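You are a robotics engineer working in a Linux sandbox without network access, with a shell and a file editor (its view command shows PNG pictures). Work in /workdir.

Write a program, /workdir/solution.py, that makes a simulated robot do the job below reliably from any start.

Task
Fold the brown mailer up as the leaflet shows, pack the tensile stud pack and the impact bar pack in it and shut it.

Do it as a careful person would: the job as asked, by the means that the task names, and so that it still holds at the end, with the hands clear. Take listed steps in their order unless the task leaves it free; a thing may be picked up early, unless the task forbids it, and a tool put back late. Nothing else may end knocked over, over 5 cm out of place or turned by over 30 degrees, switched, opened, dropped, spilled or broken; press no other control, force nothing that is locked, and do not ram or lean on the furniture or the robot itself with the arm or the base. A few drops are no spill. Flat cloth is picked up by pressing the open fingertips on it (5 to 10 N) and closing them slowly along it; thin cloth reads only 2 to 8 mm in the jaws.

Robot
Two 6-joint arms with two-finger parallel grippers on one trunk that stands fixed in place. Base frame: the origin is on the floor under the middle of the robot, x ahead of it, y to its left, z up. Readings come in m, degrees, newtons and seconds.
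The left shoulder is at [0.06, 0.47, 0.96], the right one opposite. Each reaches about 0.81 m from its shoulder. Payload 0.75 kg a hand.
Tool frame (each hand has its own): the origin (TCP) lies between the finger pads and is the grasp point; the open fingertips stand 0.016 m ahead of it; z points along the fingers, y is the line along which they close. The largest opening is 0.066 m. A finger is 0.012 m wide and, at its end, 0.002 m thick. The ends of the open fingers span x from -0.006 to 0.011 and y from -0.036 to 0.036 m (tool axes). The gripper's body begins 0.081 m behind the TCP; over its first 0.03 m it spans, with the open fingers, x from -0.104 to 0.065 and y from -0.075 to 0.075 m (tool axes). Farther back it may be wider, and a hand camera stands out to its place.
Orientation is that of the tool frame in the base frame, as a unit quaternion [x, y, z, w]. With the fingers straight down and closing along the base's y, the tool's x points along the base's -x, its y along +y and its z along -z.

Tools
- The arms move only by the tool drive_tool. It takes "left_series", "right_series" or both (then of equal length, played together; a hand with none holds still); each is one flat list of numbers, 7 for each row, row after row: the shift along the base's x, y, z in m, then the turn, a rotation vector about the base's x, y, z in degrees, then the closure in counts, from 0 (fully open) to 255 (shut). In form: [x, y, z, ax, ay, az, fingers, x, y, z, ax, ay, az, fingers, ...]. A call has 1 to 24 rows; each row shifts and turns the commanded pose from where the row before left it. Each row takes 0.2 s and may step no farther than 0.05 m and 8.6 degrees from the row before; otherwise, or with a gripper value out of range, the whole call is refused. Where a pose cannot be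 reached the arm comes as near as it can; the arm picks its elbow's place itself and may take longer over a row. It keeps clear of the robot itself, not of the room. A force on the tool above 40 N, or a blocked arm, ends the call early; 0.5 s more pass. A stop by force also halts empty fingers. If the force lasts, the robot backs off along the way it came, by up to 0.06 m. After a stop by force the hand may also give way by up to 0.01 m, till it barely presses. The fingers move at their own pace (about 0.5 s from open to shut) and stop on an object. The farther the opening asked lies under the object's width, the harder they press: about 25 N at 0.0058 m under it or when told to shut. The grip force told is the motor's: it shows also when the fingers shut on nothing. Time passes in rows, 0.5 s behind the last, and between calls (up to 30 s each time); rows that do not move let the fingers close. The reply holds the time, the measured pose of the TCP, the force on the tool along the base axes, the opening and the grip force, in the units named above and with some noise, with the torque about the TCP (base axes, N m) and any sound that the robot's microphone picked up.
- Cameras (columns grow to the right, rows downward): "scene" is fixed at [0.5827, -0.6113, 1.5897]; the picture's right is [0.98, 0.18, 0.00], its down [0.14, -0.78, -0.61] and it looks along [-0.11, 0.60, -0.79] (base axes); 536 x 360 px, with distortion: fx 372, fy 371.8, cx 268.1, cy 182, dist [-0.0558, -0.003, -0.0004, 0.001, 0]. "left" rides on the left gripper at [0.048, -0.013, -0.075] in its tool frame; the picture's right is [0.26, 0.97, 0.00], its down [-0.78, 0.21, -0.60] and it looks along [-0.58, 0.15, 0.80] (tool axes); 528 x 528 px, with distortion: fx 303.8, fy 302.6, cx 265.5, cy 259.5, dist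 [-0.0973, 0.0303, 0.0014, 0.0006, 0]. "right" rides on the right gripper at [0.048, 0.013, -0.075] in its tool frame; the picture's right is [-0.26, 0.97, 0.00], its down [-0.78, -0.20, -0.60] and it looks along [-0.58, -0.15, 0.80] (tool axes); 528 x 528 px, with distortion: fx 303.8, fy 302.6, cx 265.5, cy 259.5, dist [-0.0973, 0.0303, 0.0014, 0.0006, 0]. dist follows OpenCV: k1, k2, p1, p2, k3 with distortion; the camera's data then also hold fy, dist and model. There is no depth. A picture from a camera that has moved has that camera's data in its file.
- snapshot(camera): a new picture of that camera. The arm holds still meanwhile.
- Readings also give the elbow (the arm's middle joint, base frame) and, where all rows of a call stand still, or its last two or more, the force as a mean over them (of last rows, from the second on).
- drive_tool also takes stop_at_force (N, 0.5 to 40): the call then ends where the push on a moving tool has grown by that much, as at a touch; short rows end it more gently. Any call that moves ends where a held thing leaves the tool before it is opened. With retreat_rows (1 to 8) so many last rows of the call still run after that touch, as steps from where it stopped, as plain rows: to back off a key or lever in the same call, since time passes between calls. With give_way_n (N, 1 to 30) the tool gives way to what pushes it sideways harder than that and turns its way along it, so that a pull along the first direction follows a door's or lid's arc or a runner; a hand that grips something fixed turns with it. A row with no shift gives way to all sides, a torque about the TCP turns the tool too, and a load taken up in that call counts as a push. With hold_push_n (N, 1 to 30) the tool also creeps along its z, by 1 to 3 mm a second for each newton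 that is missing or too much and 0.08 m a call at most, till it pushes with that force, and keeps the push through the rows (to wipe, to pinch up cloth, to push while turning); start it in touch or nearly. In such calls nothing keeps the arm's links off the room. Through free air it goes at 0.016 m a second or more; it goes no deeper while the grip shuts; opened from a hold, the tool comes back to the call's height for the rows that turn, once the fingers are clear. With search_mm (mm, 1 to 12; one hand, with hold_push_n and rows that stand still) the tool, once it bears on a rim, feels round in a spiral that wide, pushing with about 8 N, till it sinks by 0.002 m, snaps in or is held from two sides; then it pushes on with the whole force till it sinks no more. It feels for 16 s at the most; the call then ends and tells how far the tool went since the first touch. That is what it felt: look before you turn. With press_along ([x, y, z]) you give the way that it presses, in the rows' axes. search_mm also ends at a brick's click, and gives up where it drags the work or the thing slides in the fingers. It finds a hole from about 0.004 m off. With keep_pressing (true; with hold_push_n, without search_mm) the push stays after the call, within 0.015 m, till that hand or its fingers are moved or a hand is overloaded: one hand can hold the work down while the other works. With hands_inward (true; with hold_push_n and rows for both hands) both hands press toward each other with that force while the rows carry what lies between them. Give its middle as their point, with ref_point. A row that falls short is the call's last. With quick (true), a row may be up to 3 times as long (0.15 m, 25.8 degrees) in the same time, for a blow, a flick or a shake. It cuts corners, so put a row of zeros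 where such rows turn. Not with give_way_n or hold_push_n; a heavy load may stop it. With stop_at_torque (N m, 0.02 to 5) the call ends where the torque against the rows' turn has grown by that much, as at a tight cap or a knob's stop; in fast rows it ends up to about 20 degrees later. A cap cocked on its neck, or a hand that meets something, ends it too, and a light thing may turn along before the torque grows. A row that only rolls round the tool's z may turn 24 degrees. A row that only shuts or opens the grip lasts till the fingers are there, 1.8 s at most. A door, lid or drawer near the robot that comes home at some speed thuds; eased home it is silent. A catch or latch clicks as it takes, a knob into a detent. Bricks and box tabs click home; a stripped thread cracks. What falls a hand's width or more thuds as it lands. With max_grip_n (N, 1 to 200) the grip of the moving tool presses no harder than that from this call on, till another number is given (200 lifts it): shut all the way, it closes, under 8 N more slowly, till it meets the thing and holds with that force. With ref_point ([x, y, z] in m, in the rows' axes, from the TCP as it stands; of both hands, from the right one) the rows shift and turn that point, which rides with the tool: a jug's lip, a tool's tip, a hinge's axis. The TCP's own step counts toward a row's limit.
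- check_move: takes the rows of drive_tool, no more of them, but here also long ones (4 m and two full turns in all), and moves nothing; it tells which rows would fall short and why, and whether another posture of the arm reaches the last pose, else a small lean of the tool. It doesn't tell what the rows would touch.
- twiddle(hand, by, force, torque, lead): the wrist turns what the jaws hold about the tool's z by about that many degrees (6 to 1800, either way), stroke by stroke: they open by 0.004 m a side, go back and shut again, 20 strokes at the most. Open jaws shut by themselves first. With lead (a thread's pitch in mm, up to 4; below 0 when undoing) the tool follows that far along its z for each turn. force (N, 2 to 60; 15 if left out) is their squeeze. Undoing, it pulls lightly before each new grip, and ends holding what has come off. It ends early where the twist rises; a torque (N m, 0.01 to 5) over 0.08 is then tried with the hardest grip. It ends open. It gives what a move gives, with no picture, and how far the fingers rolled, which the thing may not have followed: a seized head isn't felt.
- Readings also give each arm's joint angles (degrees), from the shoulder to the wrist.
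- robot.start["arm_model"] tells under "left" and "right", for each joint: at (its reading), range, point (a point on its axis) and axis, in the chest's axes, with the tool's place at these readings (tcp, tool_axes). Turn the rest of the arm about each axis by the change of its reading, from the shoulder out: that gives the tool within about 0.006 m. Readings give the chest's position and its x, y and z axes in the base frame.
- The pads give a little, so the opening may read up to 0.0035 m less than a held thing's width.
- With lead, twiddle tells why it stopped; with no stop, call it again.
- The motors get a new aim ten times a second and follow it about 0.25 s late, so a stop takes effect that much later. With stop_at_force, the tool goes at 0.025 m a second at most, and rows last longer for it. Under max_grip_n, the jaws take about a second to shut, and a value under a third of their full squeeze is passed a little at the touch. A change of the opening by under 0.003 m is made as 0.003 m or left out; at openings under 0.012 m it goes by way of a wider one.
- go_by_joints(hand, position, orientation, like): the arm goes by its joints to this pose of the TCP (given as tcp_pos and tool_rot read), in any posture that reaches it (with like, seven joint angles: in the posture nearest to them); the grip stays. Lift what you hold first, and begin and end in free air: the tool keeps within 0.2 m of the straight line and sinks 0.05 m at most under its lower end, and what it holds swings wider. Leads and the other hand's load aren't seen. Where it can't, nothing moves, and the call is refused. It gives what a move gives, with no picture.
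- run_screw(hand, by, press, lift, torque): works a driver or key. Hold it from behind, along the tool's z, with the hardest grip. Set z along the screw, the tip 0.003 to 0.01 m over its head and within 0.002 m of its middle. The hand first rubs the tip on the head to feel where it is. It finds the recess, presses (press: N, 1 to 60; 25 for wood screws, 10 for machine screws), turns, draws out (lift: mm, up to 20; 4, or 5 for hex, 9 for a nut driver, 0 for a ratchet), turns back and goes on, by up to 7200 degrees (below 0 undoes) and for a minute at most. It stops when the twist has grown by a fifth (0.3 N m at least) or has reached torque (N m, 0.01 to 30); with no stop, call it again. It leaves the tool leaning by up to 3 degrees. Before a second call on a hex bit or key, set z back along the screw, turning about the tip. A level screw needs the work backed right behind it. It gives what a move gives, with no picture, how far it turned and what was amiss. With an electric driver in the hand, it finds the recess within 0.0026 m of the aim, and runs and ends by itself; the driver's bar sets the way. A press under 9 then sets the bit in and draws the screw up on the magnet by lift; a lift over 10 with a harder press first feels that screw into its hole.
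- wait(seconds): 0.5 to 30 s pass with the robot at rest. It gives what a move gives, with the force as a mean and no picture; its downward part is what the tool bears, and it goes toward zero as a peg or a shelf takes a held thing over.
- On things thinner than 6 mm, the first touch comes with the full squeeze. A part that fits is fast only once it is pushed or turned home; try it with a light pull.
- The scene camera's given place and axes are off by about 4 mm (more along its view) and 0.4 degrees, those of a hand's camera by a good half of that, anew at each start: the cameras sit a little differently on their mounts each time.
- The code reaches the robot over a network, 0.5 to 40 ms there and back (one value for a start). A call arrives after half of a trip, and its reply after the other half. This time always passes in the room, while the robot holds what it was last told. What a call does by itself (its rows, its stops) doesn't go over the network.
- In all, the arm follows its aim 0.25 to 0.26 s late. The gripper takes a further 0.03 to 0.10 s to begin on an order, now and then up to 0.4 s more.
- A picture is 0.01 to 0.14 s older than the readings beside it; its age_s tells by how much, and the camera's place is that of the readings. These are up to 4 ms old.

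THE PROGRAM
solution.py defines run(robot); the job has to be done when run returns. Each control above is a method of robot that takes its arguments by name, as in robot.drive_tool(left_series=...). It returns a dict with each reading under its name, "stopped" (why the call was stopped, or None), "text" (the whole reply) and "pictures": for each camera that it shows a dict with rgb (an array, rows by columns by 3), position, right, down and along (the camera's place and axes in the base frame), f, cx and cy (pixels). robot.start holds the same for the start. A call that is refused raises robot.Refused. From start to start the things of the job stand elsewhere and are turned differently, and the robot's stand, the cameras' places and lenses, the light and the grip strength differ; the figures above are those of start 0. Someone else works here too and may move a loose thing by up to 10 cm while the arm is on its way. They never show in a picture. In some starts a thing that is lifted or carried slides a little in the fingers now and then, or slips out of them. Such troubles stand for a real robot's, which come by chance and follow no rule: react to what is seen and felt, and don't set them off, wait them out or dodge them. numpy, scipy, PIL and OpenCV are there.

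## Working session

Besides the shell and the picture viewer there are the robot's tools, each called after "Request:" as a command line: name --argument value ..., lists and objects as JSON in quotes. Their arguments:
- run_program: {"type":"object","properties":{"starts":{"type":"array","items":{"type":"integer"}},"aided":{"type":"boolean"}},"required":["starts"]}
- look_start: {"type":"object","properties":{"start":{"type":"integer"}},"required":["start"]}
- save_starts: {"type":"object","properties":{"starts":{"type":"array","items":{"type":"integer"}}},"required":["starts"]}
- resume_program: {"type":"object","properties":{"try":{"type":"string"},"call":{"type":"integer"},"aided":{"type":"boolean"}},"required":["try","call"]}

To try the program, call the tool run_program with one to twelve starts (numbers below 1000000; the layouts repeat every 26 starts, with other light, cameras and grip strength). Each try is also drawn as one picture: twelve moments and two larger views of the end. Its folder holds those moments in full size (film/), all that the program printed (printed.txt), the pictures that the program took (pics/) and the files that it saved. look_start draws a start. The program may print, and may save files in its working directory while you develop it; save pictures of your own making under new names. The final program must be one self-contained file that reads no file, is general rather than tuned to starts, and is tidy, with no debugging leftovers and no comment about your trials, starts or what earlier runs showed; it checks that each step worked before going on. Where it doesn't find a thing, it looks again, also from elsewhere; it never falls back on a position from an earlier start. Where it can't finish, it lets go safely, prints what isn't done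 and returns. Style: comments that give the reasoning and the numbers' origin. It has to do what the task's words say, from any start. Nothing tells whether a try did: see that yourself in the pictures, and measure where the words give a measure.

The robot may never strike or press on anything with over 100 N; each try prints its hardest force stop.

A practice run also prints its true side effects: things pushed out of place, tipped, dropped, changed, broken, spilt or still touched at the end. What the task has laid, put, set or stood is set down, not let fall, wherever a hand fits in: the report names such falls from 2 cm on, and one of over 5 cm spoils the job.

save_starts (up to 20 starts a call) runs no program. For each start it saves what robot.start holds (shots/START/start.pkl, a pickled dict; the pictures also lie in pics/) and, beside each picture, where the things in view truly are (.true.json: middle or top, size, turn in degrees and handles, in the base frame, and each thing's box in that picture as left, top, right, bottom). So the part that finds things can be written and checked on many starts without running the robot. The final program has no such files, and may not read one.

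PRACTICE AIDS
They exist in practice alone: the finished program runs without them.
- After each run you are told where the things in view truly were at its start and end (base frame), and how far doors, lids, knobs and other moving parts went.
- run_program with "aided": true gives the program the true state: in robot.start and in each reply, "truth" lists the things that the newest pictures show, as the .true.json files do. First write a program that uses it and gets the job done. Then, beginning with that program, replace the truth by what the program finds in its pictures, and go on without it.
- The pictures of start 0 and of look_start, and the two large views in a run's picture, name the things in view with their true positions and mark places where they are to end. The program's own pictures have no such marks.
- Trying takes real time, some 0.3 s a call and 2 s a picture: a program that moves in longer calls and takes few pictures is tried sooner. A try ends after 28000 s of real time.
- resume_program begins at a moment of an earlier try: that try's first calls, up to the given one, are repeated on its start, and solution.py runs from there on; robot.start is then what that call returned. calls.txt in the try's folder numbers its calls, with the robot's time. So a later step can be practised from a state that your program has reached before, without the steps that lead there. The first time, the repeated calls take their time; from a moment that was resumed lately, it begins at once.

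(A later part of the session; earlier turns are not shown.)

```bash
cd /workdir; cat dev/plan2.py dev/packs.py dev/stage.py
```

```text
def spin(axis,deg):
    K=np.cross(np.eye(3),axis); t=np.radians(deg)[...,None,None]; return np.eye(3)+np.sin(t)*K+(1-np.cos(t))*(K@K)
def arc(c,r,th,out,up=EZ,off=0.):
    t=np.radians(th); e=np.cos(t)*out+np.sin(t)*up; n=np.sin(t)*out-np.cos(t)*up; return np.asarray(c,float)+r*e+off*n
def place(x,y,yaw): return pose(rot([0,0,yaw]),[x,y,741.4])
class Reach:
    def __init__(s,ch):
        T,p,a=ch.fk(np.zeros(6),True); s.ch=ch; s.S=p[1]; s.a=a; s.R0=T[:3,:3]; s.w=ap(inv(T),p[4]); s.er=np.cross(a[1],EZ)
        s.L=np.linalg.norm([p[2]-p[1],p[4]-p[2]],axis=1); s.p0=[np.arctan2(-d[2],d@s.er) for d in(p[2]-p[1],p[4]-p[2])]
        s.E=np.column_stack([a[3],a[4],np.cross(a[3],a[4])])
    def __call__(s,T):
        W=T[:,:3,:3]@s.w+T[:,:3,3]; d=W-s.S; x,y=d@s.er,d@s.a[1]; az=np.degrees(np.arctan2(y,x)); r=np.hypot(x,y); D=np.hypot(r,d[:,2]); l1,l2=s.L
        pit=np.arctan2(-d[:,2],r); p1=pit-np.arccos(np.clip((D*D+l1*l1-l2*l2)/(2*D*l1),-1,1)); p2=pit+np.arccos(np.clip((D*D+l2*l2-l1*l1)/(2*D*l2),-1,1))
        q2=np.degrees(p1-s.p0[0]); q23=np.degrees(p2-s.p0[1]); A=spin(EZ,az); M=s.E.T@np.swapaxes(A@spin(s.a[1],q23),1,2)@T[:,:3,:3]@s.R0.T@s.E
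        q=np.column_stack([az*s.a[0][2],q2,q23-q2,*np.degrees([np.arctan2(M[:,1,0],-M[:,2,0]),np.arccos(np.clip(M[:,0,0],-1,1)),np.arctan2(M[:,0,1],M[:,0,2])])])
        elbow=s.S+l1*(np.cos(p1)[:,None]*(A@s.er)-np.sin(p1)[:,None]*EZ)
        return q,W,elbow,l1+l2-D
FINGER=np.array([(4.5,1.5,12,4),(4.5,4,-2,9),(2,9,-22,15),(-12,13,-46,15),(12,13,-46,15),(0,13,-66,20)],float)
BODY=np.array([(0,y,-88,24) for y in(-56,-20,20,56)]+[(48,0,-77,22),(-45,0,-108,30),(-78,0,-108,30),(0,0,-120,34),(0,0,-160,36),(0,0,-200,36)],float)
FOREARM=np.array([.17,.34,.5,.67,.84,1]); RAD=np.r_[FINGER[:,3],FINGER[:,3],BODY[:,3],[32]*6]; NF=2*len(FINGER)
BOXES=np.array([(0,0,-87.5,25,75,12.5),(45,0,-77,20,28,15),(-64.5,0,-110,39.5,28,29.5),(0,0,-165,32,36,65)],np.float32)
CORNERS=np.array([(x,y,16.) for x in(0,9.5) for y in(-2,2)])
def balls(a,T,w):
    q,W,E,slack=Reach(a.ch)(T); F=FINGER[:,:3]+[0,w/2,0]; C=np.vstack([F,F*[1,-1,1],BODY[:,:3]])
    return np.concatenate([C@np.swapaxes(T[:,:3,:3],1,2)+T[:,None,:3,3],W[:,None]+(E-W)[:,None]*FOREARM[:,None]],1),q,slack
def gap_box(P,T,half,rad=RAD):
    d=abs((P-T[:3,3])@T[:3,:3])-half; return np.linalg.norm(np.maximum(d,0),axis=-1)+np.minimum(d.max(-1),0)-rad
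def hand_gaps(T,w,P):
    """least distances of the points P from the fingers and from the gripper's body, for each pose"""
    if not len(P): return np.full((2,len(T)),99.)
    P=P[np.linalg.norm(P-T[:,:3,3].mean(0),axis=1)<290]
    if not len(P): return np.full((2,len(T)),99.)
    R=T[:,:3,:3].astype(np.float32); P=(P-T[0,:3,3]).astype(np.float32); o=np.einsum('ni,nij->jn',T[:,:3,3]-T[0,:3,3],T[:,:3,:3]).astype(np.float32)
    x,y,z=[R[:,:,k]@P.T-o[k][:,None] for k in range(3)]; y=abs(y); t=y-np.float32(w/2); a=16-z; f=np.maximum(-t,-a)
    for g in((t-2-.39*a)/1.073,(x-10-.27*a)/1.036,(-x-.5-.42*a)/1.085,np.maximum(t,abs(x))-27,a-97): np.maximum(f,g,out=f)
    body=np.min([np.maximum(np.maximum(abs(x-c[0])-c[3],y-c[4]),abs(z-c[2])-c[5]).min(1) for c in BOXES],0)
    return np.array([f.min(1),body])
def panel_points(poly,step=7.,grid=16.):
    P=[a+(b-a)*u for a,b in zip(poly,np.roll(poly,-1,0)) for u in np.arange(0,1,1/np.ceil(np.linalg.norm(b-a)/step))]; lo,hi=poly.min(0),poly.max(0)
    P+=[(x,y) for x in np.arange(lo[0]+grid/2,hi[0],grid) for y in np.arange(lo[1]+grid/2,hi[1],grid) if cv2.pointPolygonTest(poly.astype(np.float32),(x,y),True)>4]
    return np.c_[P,np.zeros(len(P))]
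CLOUD={n:panel_points(p['poly']) for n,p in PANELS.items()}
def card(B,ang,names=HINGES):
    T=panel_poses(np.eye(4),ang); P=np.vstack([np.zeros((0,3))]+[ap(T[n],CLOUD[n]) for n in names]); return ap(B,P[P[:,2]>4])
PLATE=(pose(p=[30,0,800]),np.array([150,600,30.]))
EASY=dict(mount=30,elbow=10,reach=30,limit=12,wrist=20,plate=25,table=15,things=25,hands=35,body=25,finger=9,touch=12)
def penalty(m): return sum(10*(np.maximum(1-v/EASY[k],0))**2+100*(v<0) for k,v in m.items())
def margins(b,h,T,w,cloud,touch=(),avoid=None,keep=None,things=None):
    a=b.A[h]; P,q,slack=balls(a,T,w); lim=a.ch.lim; qq=q-a.off
    m=dict(mount=(np.linalg.norm(P[:,:-3,:2]-SH[h][:2],axis=2)-RAD[:-3]).min(1)-80,elbow=160-q[:,2],reach=slack-12,limit=np.minimum(qq-lim[:,0],lim[:,1]-qq).min(1)-3,wrist=q[:,4]-10,plate=gap_box(P,*PLATE).min(1)-3,table=(P[:,NF:,2]-RAD[NF:]).min(1)-b.B0[2,3])
    things=list(b.things.values()) if things is None else things
    if things: m['things']=np.min([gap_box(P,*t).min(1) for t in things],0)
    k=np.arange(len(T))
    def prune(n):
        nonlocal k,m,P
        if keep is not None and len(k)>n: i=np.argsort(penalty(m)+keep[k])[:n]; k=k[i]; P=P[i]; m={n_:v[i] for n_,v in m.items()}
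    prune(1500)
    if avoid is None: o=b.A[OTHER[h]]; avoid=swept(o,[(o.goal,o.width)])
    if len(avoid):
        Q=P.reshape(-1,3); d=np.sqrt(np.maximum((Q*Q).sum(1)[:,None]+(avoid[:,:3]**2).sum(1)-2*Q@avoid[:,:3].T,0))-avoid[:,3]; m['hands']=(d.min(1).reshape(len(P),-1)-RAD).min(1)
    prune(900); f,body=hand_gaps(T[k],w,cloud)-1.4; ft,bt=hand_gaps(T[k],w,touch)-1.4
    m.update(finger=f,body=np.minimum(body,bt)-2,touch=ft+12)
    return m,q[k],k
OTHER=dict(left='right',right='left')
def swept(a,poses):
    S=np.vstack([np.c_[balls(a,T[None],w)[0][0],RAD] for T,w in poses]); return S[np.unique(np.round(S/[14,14,14,6]),axis=0,return_index=True)[1]]
def all_orientations(top=72,step=9,roll=15):
    R=[]
    for l in range(0,top+1,step):
        n=max(1,round(360*np.sin(np.radians(l))/step))
        for az in np.arange(n)*360/n: R.append(rot(hor(az+90)*l)@spin(EZ,np.arange(0,360,roll))@DOWN)
    return np.concatenate(R)
ANY=all_orientations()
def tilted(out,lean,side,flip): return rot(np.cross(EZ,out)*lean)@rot(out*side)@frame(-EZ,out*flip)
class At:
    """one waypoint with its choice of tool orientations, in the box frame"""
    def __init__(s,p,R=ANY,w=0.,pt=TIP,n=None,cost=0.,ang={},touch=(),skip=(),back=0.,f=(0,0,0),things=None,B=None):
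        s.R=R=np.asarray(R); s.w=w; s.ang=ang; s.touch=touch; s.skip=skip; s.f=np.asarray(f,float); s.things=things; s.cost=cost+np.zeros(len(R)); s.pt=np.broadcast_to(np.asarray(pt,float),(len(R),3))
        s.p=np.asarray(p,float)-back*R[:,:,2]
        if n is not None: s.p=s.p-np.outer((np.einsum('nij,kj,i->nk',R,CORNERS-TIP,n)).max(1),n)
        s.T=np.tile(np.eye(4),(len(R),1,1)); s.T[:,:3,:3]=R; s.T[:,:3,3]=s.p-np.einsum('nij,nj->ni',R,s.pt); s.B=B
class Way:
    """the chosen pose of a waypoint"""
    @property
    def T(s): return (s.b.B0 if s.B is None else s.B)@s.local
    def __init__(s,b,at,i): s.b=b; s.B=at.B; s.local=at.T[i]; s.R=at.R[i]; s.p=at.p[i]; s.pt=at.pt[i]; s.w=at.w; s.f=at.f; s.ang=at.ang; s.i=i
def plan(b,h,S,tag='',avoid=None,extra=(),turn=30.,stiff=1.,strict=True,same=False):
    """the chain of orientations through the waypoints S that keeps best clear and turns least"""
    def scene(s):
        B=b.B0 if s.B is None else s.B; ang={**b.ang,**s.ang}; names=[n for n in HINGES if n not in s.touch and n not in s.skip]
        M=b.B0 if B is I4 else B; return B,np.vstack([card(M,ang,names),*extra]),card(M,ang,s.touch)
    C=[scene(s) for s in S]; L=[]; picks=[]
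    if same:
        bound=sum(penalty(margins(b,h,B@s.T,s.w,(),(),(),None,s.things)[0])+s.cost for s,(B,_,_) in zip(S,C)); order=np.argsort(bound); total=np.inf
        for k in np.array_split(order,len(order)//400+1):
            if bound[k[0]]>=min(total,150) and picks: break
            M=[margins(b,h,B@s.T[k],s.w,cloud,touch,avoid,None,s.things) for s,(B,cloud,touch) in zip(S,C)]; c=sum(penalty(m)+s.cost[k] for s,(m,_,_) in zip(S,M))+sum(200*(abs(u[1]-v[1]).max(1)>60) for u,v in zip(M,M[1:])); i=c.argmin()
            if c[i]<total: total=c[i]; picks=[(k[i],q[i],{n:v[i] for n,v in m.items()}) for m,q,_ in M]
    else:
        for s,(B,cloud,touch) in zip(S,C):
            m,q,k=margins(b,h,B@s.T,s.w,cloud,touch,avoid,s.cost,s.things); c=penalty(m)+s.cost[k]; R=s.R[k].reshape(-1,9); prev=None
            if L:
                c0,q0,R0=L[-1][:3]; d=np.degrees(np.arccos(np.clip((R@R0.T-1)/2,-1,1))); dq=np.max([abs(q[:,j,None]-q0[:,j]) for j in(3,5)],0)
                t=c0+200*(dq>60)+stiff*(d/12)**2+(dq/40)**2+200*(d>turn); prev=t.argmin(1); c=c+t.min(1)
            L.append((c,q,R,prev,k,m))
        i=L[-1][0].argmin(); total=L[-1][0][i]
        for c,q,R,prev,k,m in L[::-1]:
            picks.insert(0,(k[i],q[i],{n:v[i] for n,v in m.items()})); i=i if prev is None else prev[i]
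    out=[]; low={}
    for s,(B,_,_),(i,q,m) in zip(S,C,picks):
        out.append(Way(b,s,i)); out[-1].q=q; out[-1].low={n:round(v) for n,v in m.items() if v<EASY[n]*.6}
        for n,v in m.items(): low[n]=min(low.get(n,99),v)
    b.last=total; b.low={k:round(v) for k,v in low.items() if v<EASY[k]*.6}
    if tag: log('plan',tag,h,round(total),b.low)
    if strict and total>=100+10*len(S): raise Stop()
    return out
def travel(b,h,T,w=None,v=55.,extra=()):
    if b.A[h].lost: b.sync(h)
    a=b.A[h]; rc=Reach(a.ch); q0=a.qd+a.off; q1=a.ch.ik(T,rc(T[None])[0][0])[0]; cloud=np.vstack([card(b.B0,b.ang),*extra]); w0=a.width; w=w0 if w is None else w; best=None
    def lifted(T,z,pull):
        p=T[:3,3]; return rc(pose(T[:3,:3],p+[0,0,z]+pull*unit((SH[h]-p)*[1,1,0]))[None])[0][0]
    for cost,z,pull in((0,0,0),(1,60,0),(2,60,80),(2.5,130,40),(3,130,140),(4,200,120),(4.5,60,200),(5,260,200)):
        K=[q0,q1] if z==0 else [q0,lifted(a.goal,z,pull),lifted(T,z,pull),q1]; Q=[]
        for qa,qb in zip(K,K[1:]):
            n=int((abs(qb-qa)*[1.9,1.9,1.5,1.2,1.2,1]).max()/(v/5)*1.3)+1; Q+=list(qa+(qb-qa)*((np.arange(n)+1)/n)[:,None])
        m,*_=margins(b,h,np.array([a.ch.fk(q) for q in Q]),max(w,w0),cloud); m['body']=np.minimum(m['body'],m.pop('finger')); c=penalty(m).max()+cost
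        if not best or c<best[0]: best=(c,Q,m)
        if best[0]<=cost+.5: break
    if best[0]>8: log('travel',h,{k:round(x.min()) for k,x in best[2].items() if x.min()<EASY[k]*.6})
    a.g=cnt(w); rows=[]
    Q=[q0]+best[1]
    for q in Q[1:-1]+[Q[-2]+(Q[-1]-Q[-2])*u for u in(.55,.85,1)]:
        q=q-a.off; A,C=a.ch.fk(a.qd),a.ch.fk(q); n=int(max(np.linalg.norm((A-C)[:3,3])/40,np.linalg.norm(rv(A[:3,:3].T@C[:3,:3]))/7))+1; qa=a.qd
        rows+=[a.rowq(qa+(q-qa)*(k+1)/n) for k in range(n)]
    b.drive({h:rows}); a.learn()
KINDS={'tensile stud pack':(V(110,42,17),V(95,32),(1,-1,0)),'impact bar pack':(V(62,48,17),V(51,38),(1,0,-1))}; PADS=V(4.5,0,11)
class Pack:
    def __init__(s,name,T): s.name=name; s.size=KINDS[name][0]; s.T=T; s.seen=False
    def label(s,T=None): return Label(*KINDS[s.name][1:],.3,(s.T if T is None else T).copy(),8.5)
    @property
    def points(s): return np.stack(np.meshgrid(*[np.linspace(-d/2,d/2,int(d/9)+2) for d in s.size]),-1).reshape(-1,3)
    @property
    def cloud(s): return ap(s.T,s.points)
    @property
    def solid(s): return s.T,s.size/2
def yaw_of(T): return np.degrees(np.arctan2(T[1,0],T[0,0]))
def wrap(a,span=360): return (a+span/2)%span-span/2
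LEANS=range(-50,51,5)
def grasp_turn(l,t,f): return rot(EX*t)@rot(EY*l)@frame(-EZ,EY*f)
def standing(b): return [v for k,v in b.things.items() if k!='board']
def carry_way(b,pack,goal,via,high):
    """pick the pack, carry it level at the height high by way of via, and set it on goal; poses are in the base frame"""
    d=wrap(yaw_of(goal)-yaw_of(pack.T),180); C=[((l,t,f),d+k) for l in LEANS for t in(-8,-4,0,4,8) for f in(1,-1) for k in(-180,0,180) if abs(d+k)<200]; w=pack.size[1]
    A=rot(EZ*yaw_of(pack.T)); R0=np.array([A@grasp_turn(*g) for g,_ in C]); R1=np.array([A@grasp_turn(g[0],0,g[2]) for g,_ in C]); turn=np.array([t for _,t in C])
    l,t=np.array([g[:2] for g,_ in C]).T; cost=(l/25)**2+(t/4)**2+(turn/150)**2
    def at(p,R,w,**k): return At(p,R,w,PADS,B=I4,things=standing(b),**k)
    p=pack.T[:3,3]+np.outer(abs(t)/8,EZ*1.5)-EZ*.5; q=goal[:3,3]-EZ*.5; up=lambda p,z:p*[1,1,0]+EZ*z; R2=spin(EZ,turn)@R1
    S=[at(p,R0,66,back=75),at(p,R0,66,back=30),at(p,R0,66,cost=cost),at(p+EZ*min(25,high-pack.T[2,3]),R0,w)]
    S+=[at(up(p+(via-p)*u,high),spin(EZ,turn*max(u-.2,0)/.8)@R1,w) for u in(.2,.4,.6,.8,1)]
    return S+[at(up(q,high),R2,w),at(q+EZ*8,R2,w),at(q,R2,w+7),at(q+EZ*24,R2,w+7)]
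def drag_way(b,pack,to):
    p=pack.T[:3,3]+EZ*pack.size[2]/2; q=V(*to,p[2]); i=ANY[:,2,2]<-np.cos(np.radians(55))
    at=lambda p,**k:At(p,ANY[i],n=-EZ,B=I4,things=standing(b),cost=(1+ANY[i,2,2])*4,**k); return [at(p,back=60),at(p+EZ*10),at(p),at(q),at(q+EZ*50)]
def grasp_costs(b,p,yaw,things,tilts=(0,)):
    """cost of each lean and flip of the grasp, for packs lying at these places"""
    G=np.array([grasp_turn(l,t,f) for l in LEANS for f in(1,-1) for t in tilts]); R=spin(EZ,np.asarray(yaw,float))[:,None]@G; T=np.tile(I4,(*R.shape[:2],1,1)); T[...,:3,:3]=R; T[...,:3,3]=p[:,None]-R@PADS+EZ*10
    T=T.reshape(-1,4,4); c=np.full(len(T),999.); i=np.where(Reach(b.R.ch)(T)[3]>15)[0]
    if len(i): c[i]=penalty(margins(b,'right',T[i],66,(),(),(),None,things)[0])
    return (c.reshape(len(p),-1,len(tilts))+(np.array(tilts)/4)**2).min(2)+np.repeat((np.array(LEANS)/35)**2,2)
def free_places(b,pack,p,yaw,solids):
    """which of these places have room for the pack, wholly on the board or wholly off it, and its height there"""
    C=pack.points; C=C[C[:,2]>5]; C=C@np.swapaxes(spin(EZ,np.asarray(yaw,float)),1,2)+p[:,None]; tall=lambda T,h:gap_box(C,T,h+EZ*99,0).min(1)
    on=(abs(ap(inv(b.board),p)[:,:2])<V(75,100)-20).all(1); ok=on|(tall(b.board,V(75,100,0))>8); m=ap(inv(b.mat),p)
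    return ok&(m[:,1]>-205)&(m[:,1]<100)&np.all([tall(*s)>0 for s in solids],0),np.where(on,756.5,np.where((abs(m[:,:2])<200).all(1),748.5,746.5))
def box_solids(b): return [(b.B0,V(100,63,60)),(b.B0@pose(rot(EX*(b.ang['back']+b.ang['lid'])),[0,62,59])@pose(p=[0,86,0]),V(137,86,2))]
def regrasp_place(b,pack,goal,other,keep=()):
    """a place that the pack can be carried to, and from which it can be carried on to goal"""
    p=np.array([(x,y,752.) for x in range(280,561,20) for y in range(-380,-59,20)]); p=p[np.linalg.norm((p-SH['right'])[:,:2],axis=1)<620]; yaw=np.tile(np.arange(0,180,20.),len(p)); p=np.repeat(p,9,0)
    ok,z=free_places(b,pack,p,yaw,[(b.B0,V(125,85,0)),*[(o.T,o.size/2+22) for o in other],*keep]); p[:,2]=z; p,yaw=p[ok],yaw[ok]
    if not len(p): return []
    c=np.concatenate([grasp_costs(b,p[i],yaw[i],box_solids(b)) for i in np.array_split(np.arange(len(p)),len(p)//150+1)]); c0=grasp_costs(b,pack.T[None,:3,3],[yaw_of(pack.T)],box_solids(b),(-8,-4,0,4,8))[0]
    both=lambda u:np.minimum((c+u).min(1),(c+u[::-1]).min(1)); total=both(c0)+np.minimum(both(goal),40)+np.linalg.norm(p-pack.T[:3,3],axis=1)/60
    return [pose(rot(EZ*yaw[i]),p[i]) for i in np.argsort(total)[:6] if total[i]<130]
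def goal_costs(b,pack,goal,other):
    R=np.array([rot(EZ*yaw_of(goal))@grasp_turn(l,0,f) for l in LEANS for f in(1,-1)]); T=At(goal[:3,3],R,pt=PADS).T
    return penalty(margins(b,'right',T,pack.size[1]+7,np.vstack([card(b.B0,b.ang),*[o.cloud for o in other]]),(),(),None,())[0])
def drag_goal(b,pack,other):
    """where to drag a pack that lies too far out, and what a grasp costs there"""
    D=np.array([r*hor(a) for r in range(20,151,10) for a in range(0,360,15)]); p=pack.T[:3,3]+D; yaw=np.full(len(D),yaw_of(pack.T)); ok,z=free_places(b,pack,p,yaw,[(b.B0,V(140,90,0))]); ok&=abs(z-p[:,2])<5
    for o in other:
        for u in np.linspace(.15,1,7): ok&=gap_box(pack.cloud+u*D[:,None],o.T,o.size/2+EZ*20,0).min(1)>6
    reach=np.linalg.norm((p-SH['right'])[:,:2],axis=1); c=np.minimum(grasp_costs(b,p,yaw,box_solids(b)).min(1),200)+np.linalg.norm(D,axis=1)/30+over(reach,0,570)/8+999*~ok; i=c.argmin(); return p[i],c[i]
def choose_move(b,pack,goal,other):
    """the next thing to do so that the pack gets to its goal in the box"""
    s=Hand(b,'right')
    def try_carry(P,G,via,high,rest):
        W=s.plan(carry_way(b,P,G,via,high),same=True,strict=False,avoid=(),extra=[o.cloud for o in rest]); return W if b.last<70 else None
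    def aside(P,wish,rest,keep=()):
        for G in regrasp_place(b,P,wish,rest,keep):
            W=try_carry(P,G,G[:3,3],max(G[2,3],P.T[2,3])+24,rest)
            if W: return 'aside',P,W,G
    W=try_carry(pack,goal,ap(b.B0,[190,-20,0]),b.B0[2,3]+85,other)
    if W: return 'in',pack,W,goal
    wish=goal_costs(b,pack,goal,other); move=aside(pack,wish-wish.min(),other)
    if move: return move
    to,c=drag_goal(b,pack,other); best,c0=drag_goal(b,pack,())
    if c>c0+25:
        lane=[(pose(pack.T[:3,:3],p),pack.size/2+15) for p in np.linspace(pack.T[:3,3],best,5)]; move=aside(other[0],np.zeros(2*len(LEANS)),[pack],lane)
        if move: return move
    return 'drag',pack,s.plan(drag_way(b,pack,to[:2]),same=True,strict=False,avoid=(),extra=[o.cloud for o in other]),pose(pack.T[:3,:3],to)
def over(v,lo,hi): return np.maximum(np.maximum(lo-v,v-hi),0)
STAGE=dict(via=lambda x,y,a:(over(x,260,395)/10)**2+(over(y,10,200)/10)**2,
    loosen=lambda x,y,a:0*x,
    back=lambda x,y,a:(over(x,240,385)/10)**2+(over(y,10,235)/10)**2+(over(a,-66,-8)/3)**2,
    front=lambda x,y,a:(over(x,335,390)/8)**2+(over(y,10,210)/12)**2+(over(a,-66,-46)/3)**2+(over(x+y+3*a,0,344)/15)**2,
    sides=lambda x,y,a:(over(x,345,385)/10)**2+(over(y,25,120)/10)**2+(over(a,-94,-85)/2)**2,
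    close=lambda x,y,a:(over(x,365,385)/12)**2+(over(y,35,62)/10)**2+(over(a,-88,-80)/3)**2)
def pose_row(T): return V(*T[:2,3],yaw_of(T))[None]
def footprint(ang):
    T=panel_poses(I4,ang); P=np.vstack([ap(T[n],panel_points(PANELS[n]['poly'],18.,999.)) for n in NAMES]); return P[P[:,2]<25]*[1,1,0]
def laid(X,P):
    c,s=np.cos(np.radians(X[:,2:])),np.sin(np.radians(X[:,2:])); return np.stack([X[:,:1]+c*P[:,0]-s*P[:,1],X[:,1:2]+s*P[:,0]+c*P[:,1],0*c*P[:,0]+750],-1)
def board_gap(b,X,P): return gap_box(laid(X,P),*b.things['board'],0).min(1)
def plate_gap(X,wall):
    P=np.vstack([card(I4,{wall:t},[wall[0]+'earL']) for t in range(30,150,6)]); P=P[P[:,2]>27]; return laid(X,P[cv2.convexHull(P[:,:2].astype(np.float32),returnPoints=False)[:,0]])[...,0].min(1)-180
def pose_cost(b,X,stage):
    """how badly the mailer lies at X (rows of x, y, yaw) for a stage"""
    on_mat=lambda *P:ap(inv(b.mat),laid(X,V(*P)))[...,:2]; c=STAGE[stage](*X.T)
    c=c+(over(on_mat((98,-61),(-98,-61))[...,1].min(1),-265,999)/15)**2+(over(on_mat((60,0),(-60,0))[...,1].min(1),-215,999)/10)**2+(over(abs(on_mat((0,0))[:,0]).max(1),0,160)/25)**2
    rim=lambda *P:(abs(abs(on_mat(*P)).max(2)-193)<11).sum(1)*1.5
    if stage=='loosen':
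        P=[(x,-120) for x in(75,40,-40,-75)]; Q=laid(X,V(*P)); c=(np.minimum((over(on_mat(*P)[...,1],-999,-221)/3)**2,7)+(over(Q[...,0]-.3*np.maximum(Q[...,1],0),205,999)/5)**2).min(1)+pose_cost(b,X,'back')
    elif stage=='back': c=c+(over(on_mat((-112,225))[:,0,1],-999,118)/5)**2+(over(plate_gap(X,'back'),-8,999)/10)**2
    else: c=c+(over(on_mat((-137,140),(137,140))[...,1].max(1),-999,215 if stage=='front' else 170)/10)**2
    if stage=='front': c=c+(over(plate_gap(X,'front'),8,999)/2)**2+(over(board_gap(b,X,V((80,-135))),25,999)/8)**2
    if stage=='sides': c=c+rim((222,0),(-222,0))+(over(board_gap(b,X,V((235,0))),30,999)/10)**2
    return c
LOW,STEP,SIZE=V(235,5,-98),V(10,10,4),(18,24,23)
def choose_pose(b,stages):
    """where the mailer should lie for the first of these stages (and the later ones, if that costs little), and the way there"""
    X0=V(*b.B0[:2,3],yaw_of(b.B0)); P=footprint(b.ang); X=LOW+STEP*np.indices(SIZE).reshape(3,-1).T; gap0=board_gap(b,X0[None],P)[0]
    gap=np.concatenate([board_gap(b,x,P) for x in np.array_split(X,20)]); least=min(gap0-1.5,10)
    cost=lambda X:pose_cost(b,X,stages[0])+sum(np.minimum(pose_cost(b,X,s),3)*.6 for s in stages[1:])
    far=lambda A,B:np.linalg.norm((A-B)*[1,1,2.5],axis=-1); c=cost(X)+(over(gap,20,999)/8)**2+100*(gap<5)+2+far(X,X0)/150; stay=cost(X0[None])[0]+(over(gap0,12,999)/8)**2*(b.ang['back']>60)
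    def clear(A,B):
        Q=A+(B-A)*np.linspace(.1,1,10)[:,None,None]; return ndimage.map_coordinates(gap.reshape(SIZE),np.moveaxis((Q-LOW)/STEP,-1,0),order=1,mode='nearest').min(0)>=least
    M=X[clear(X0,X)&(pose_cost(b,X,'via')<2)]
    for i in np.argsort(c)[:300]:
        if c[i]>=stay: break
        if clear(X0,X[i][None])[0]: return [place(*X[i])]
        via=M[clear(M,X[i])]
        if len(via): return [place(*via[(far(via,X0)+far(via,X[i])).argmin()]),place(*X[i])]
    return []
```

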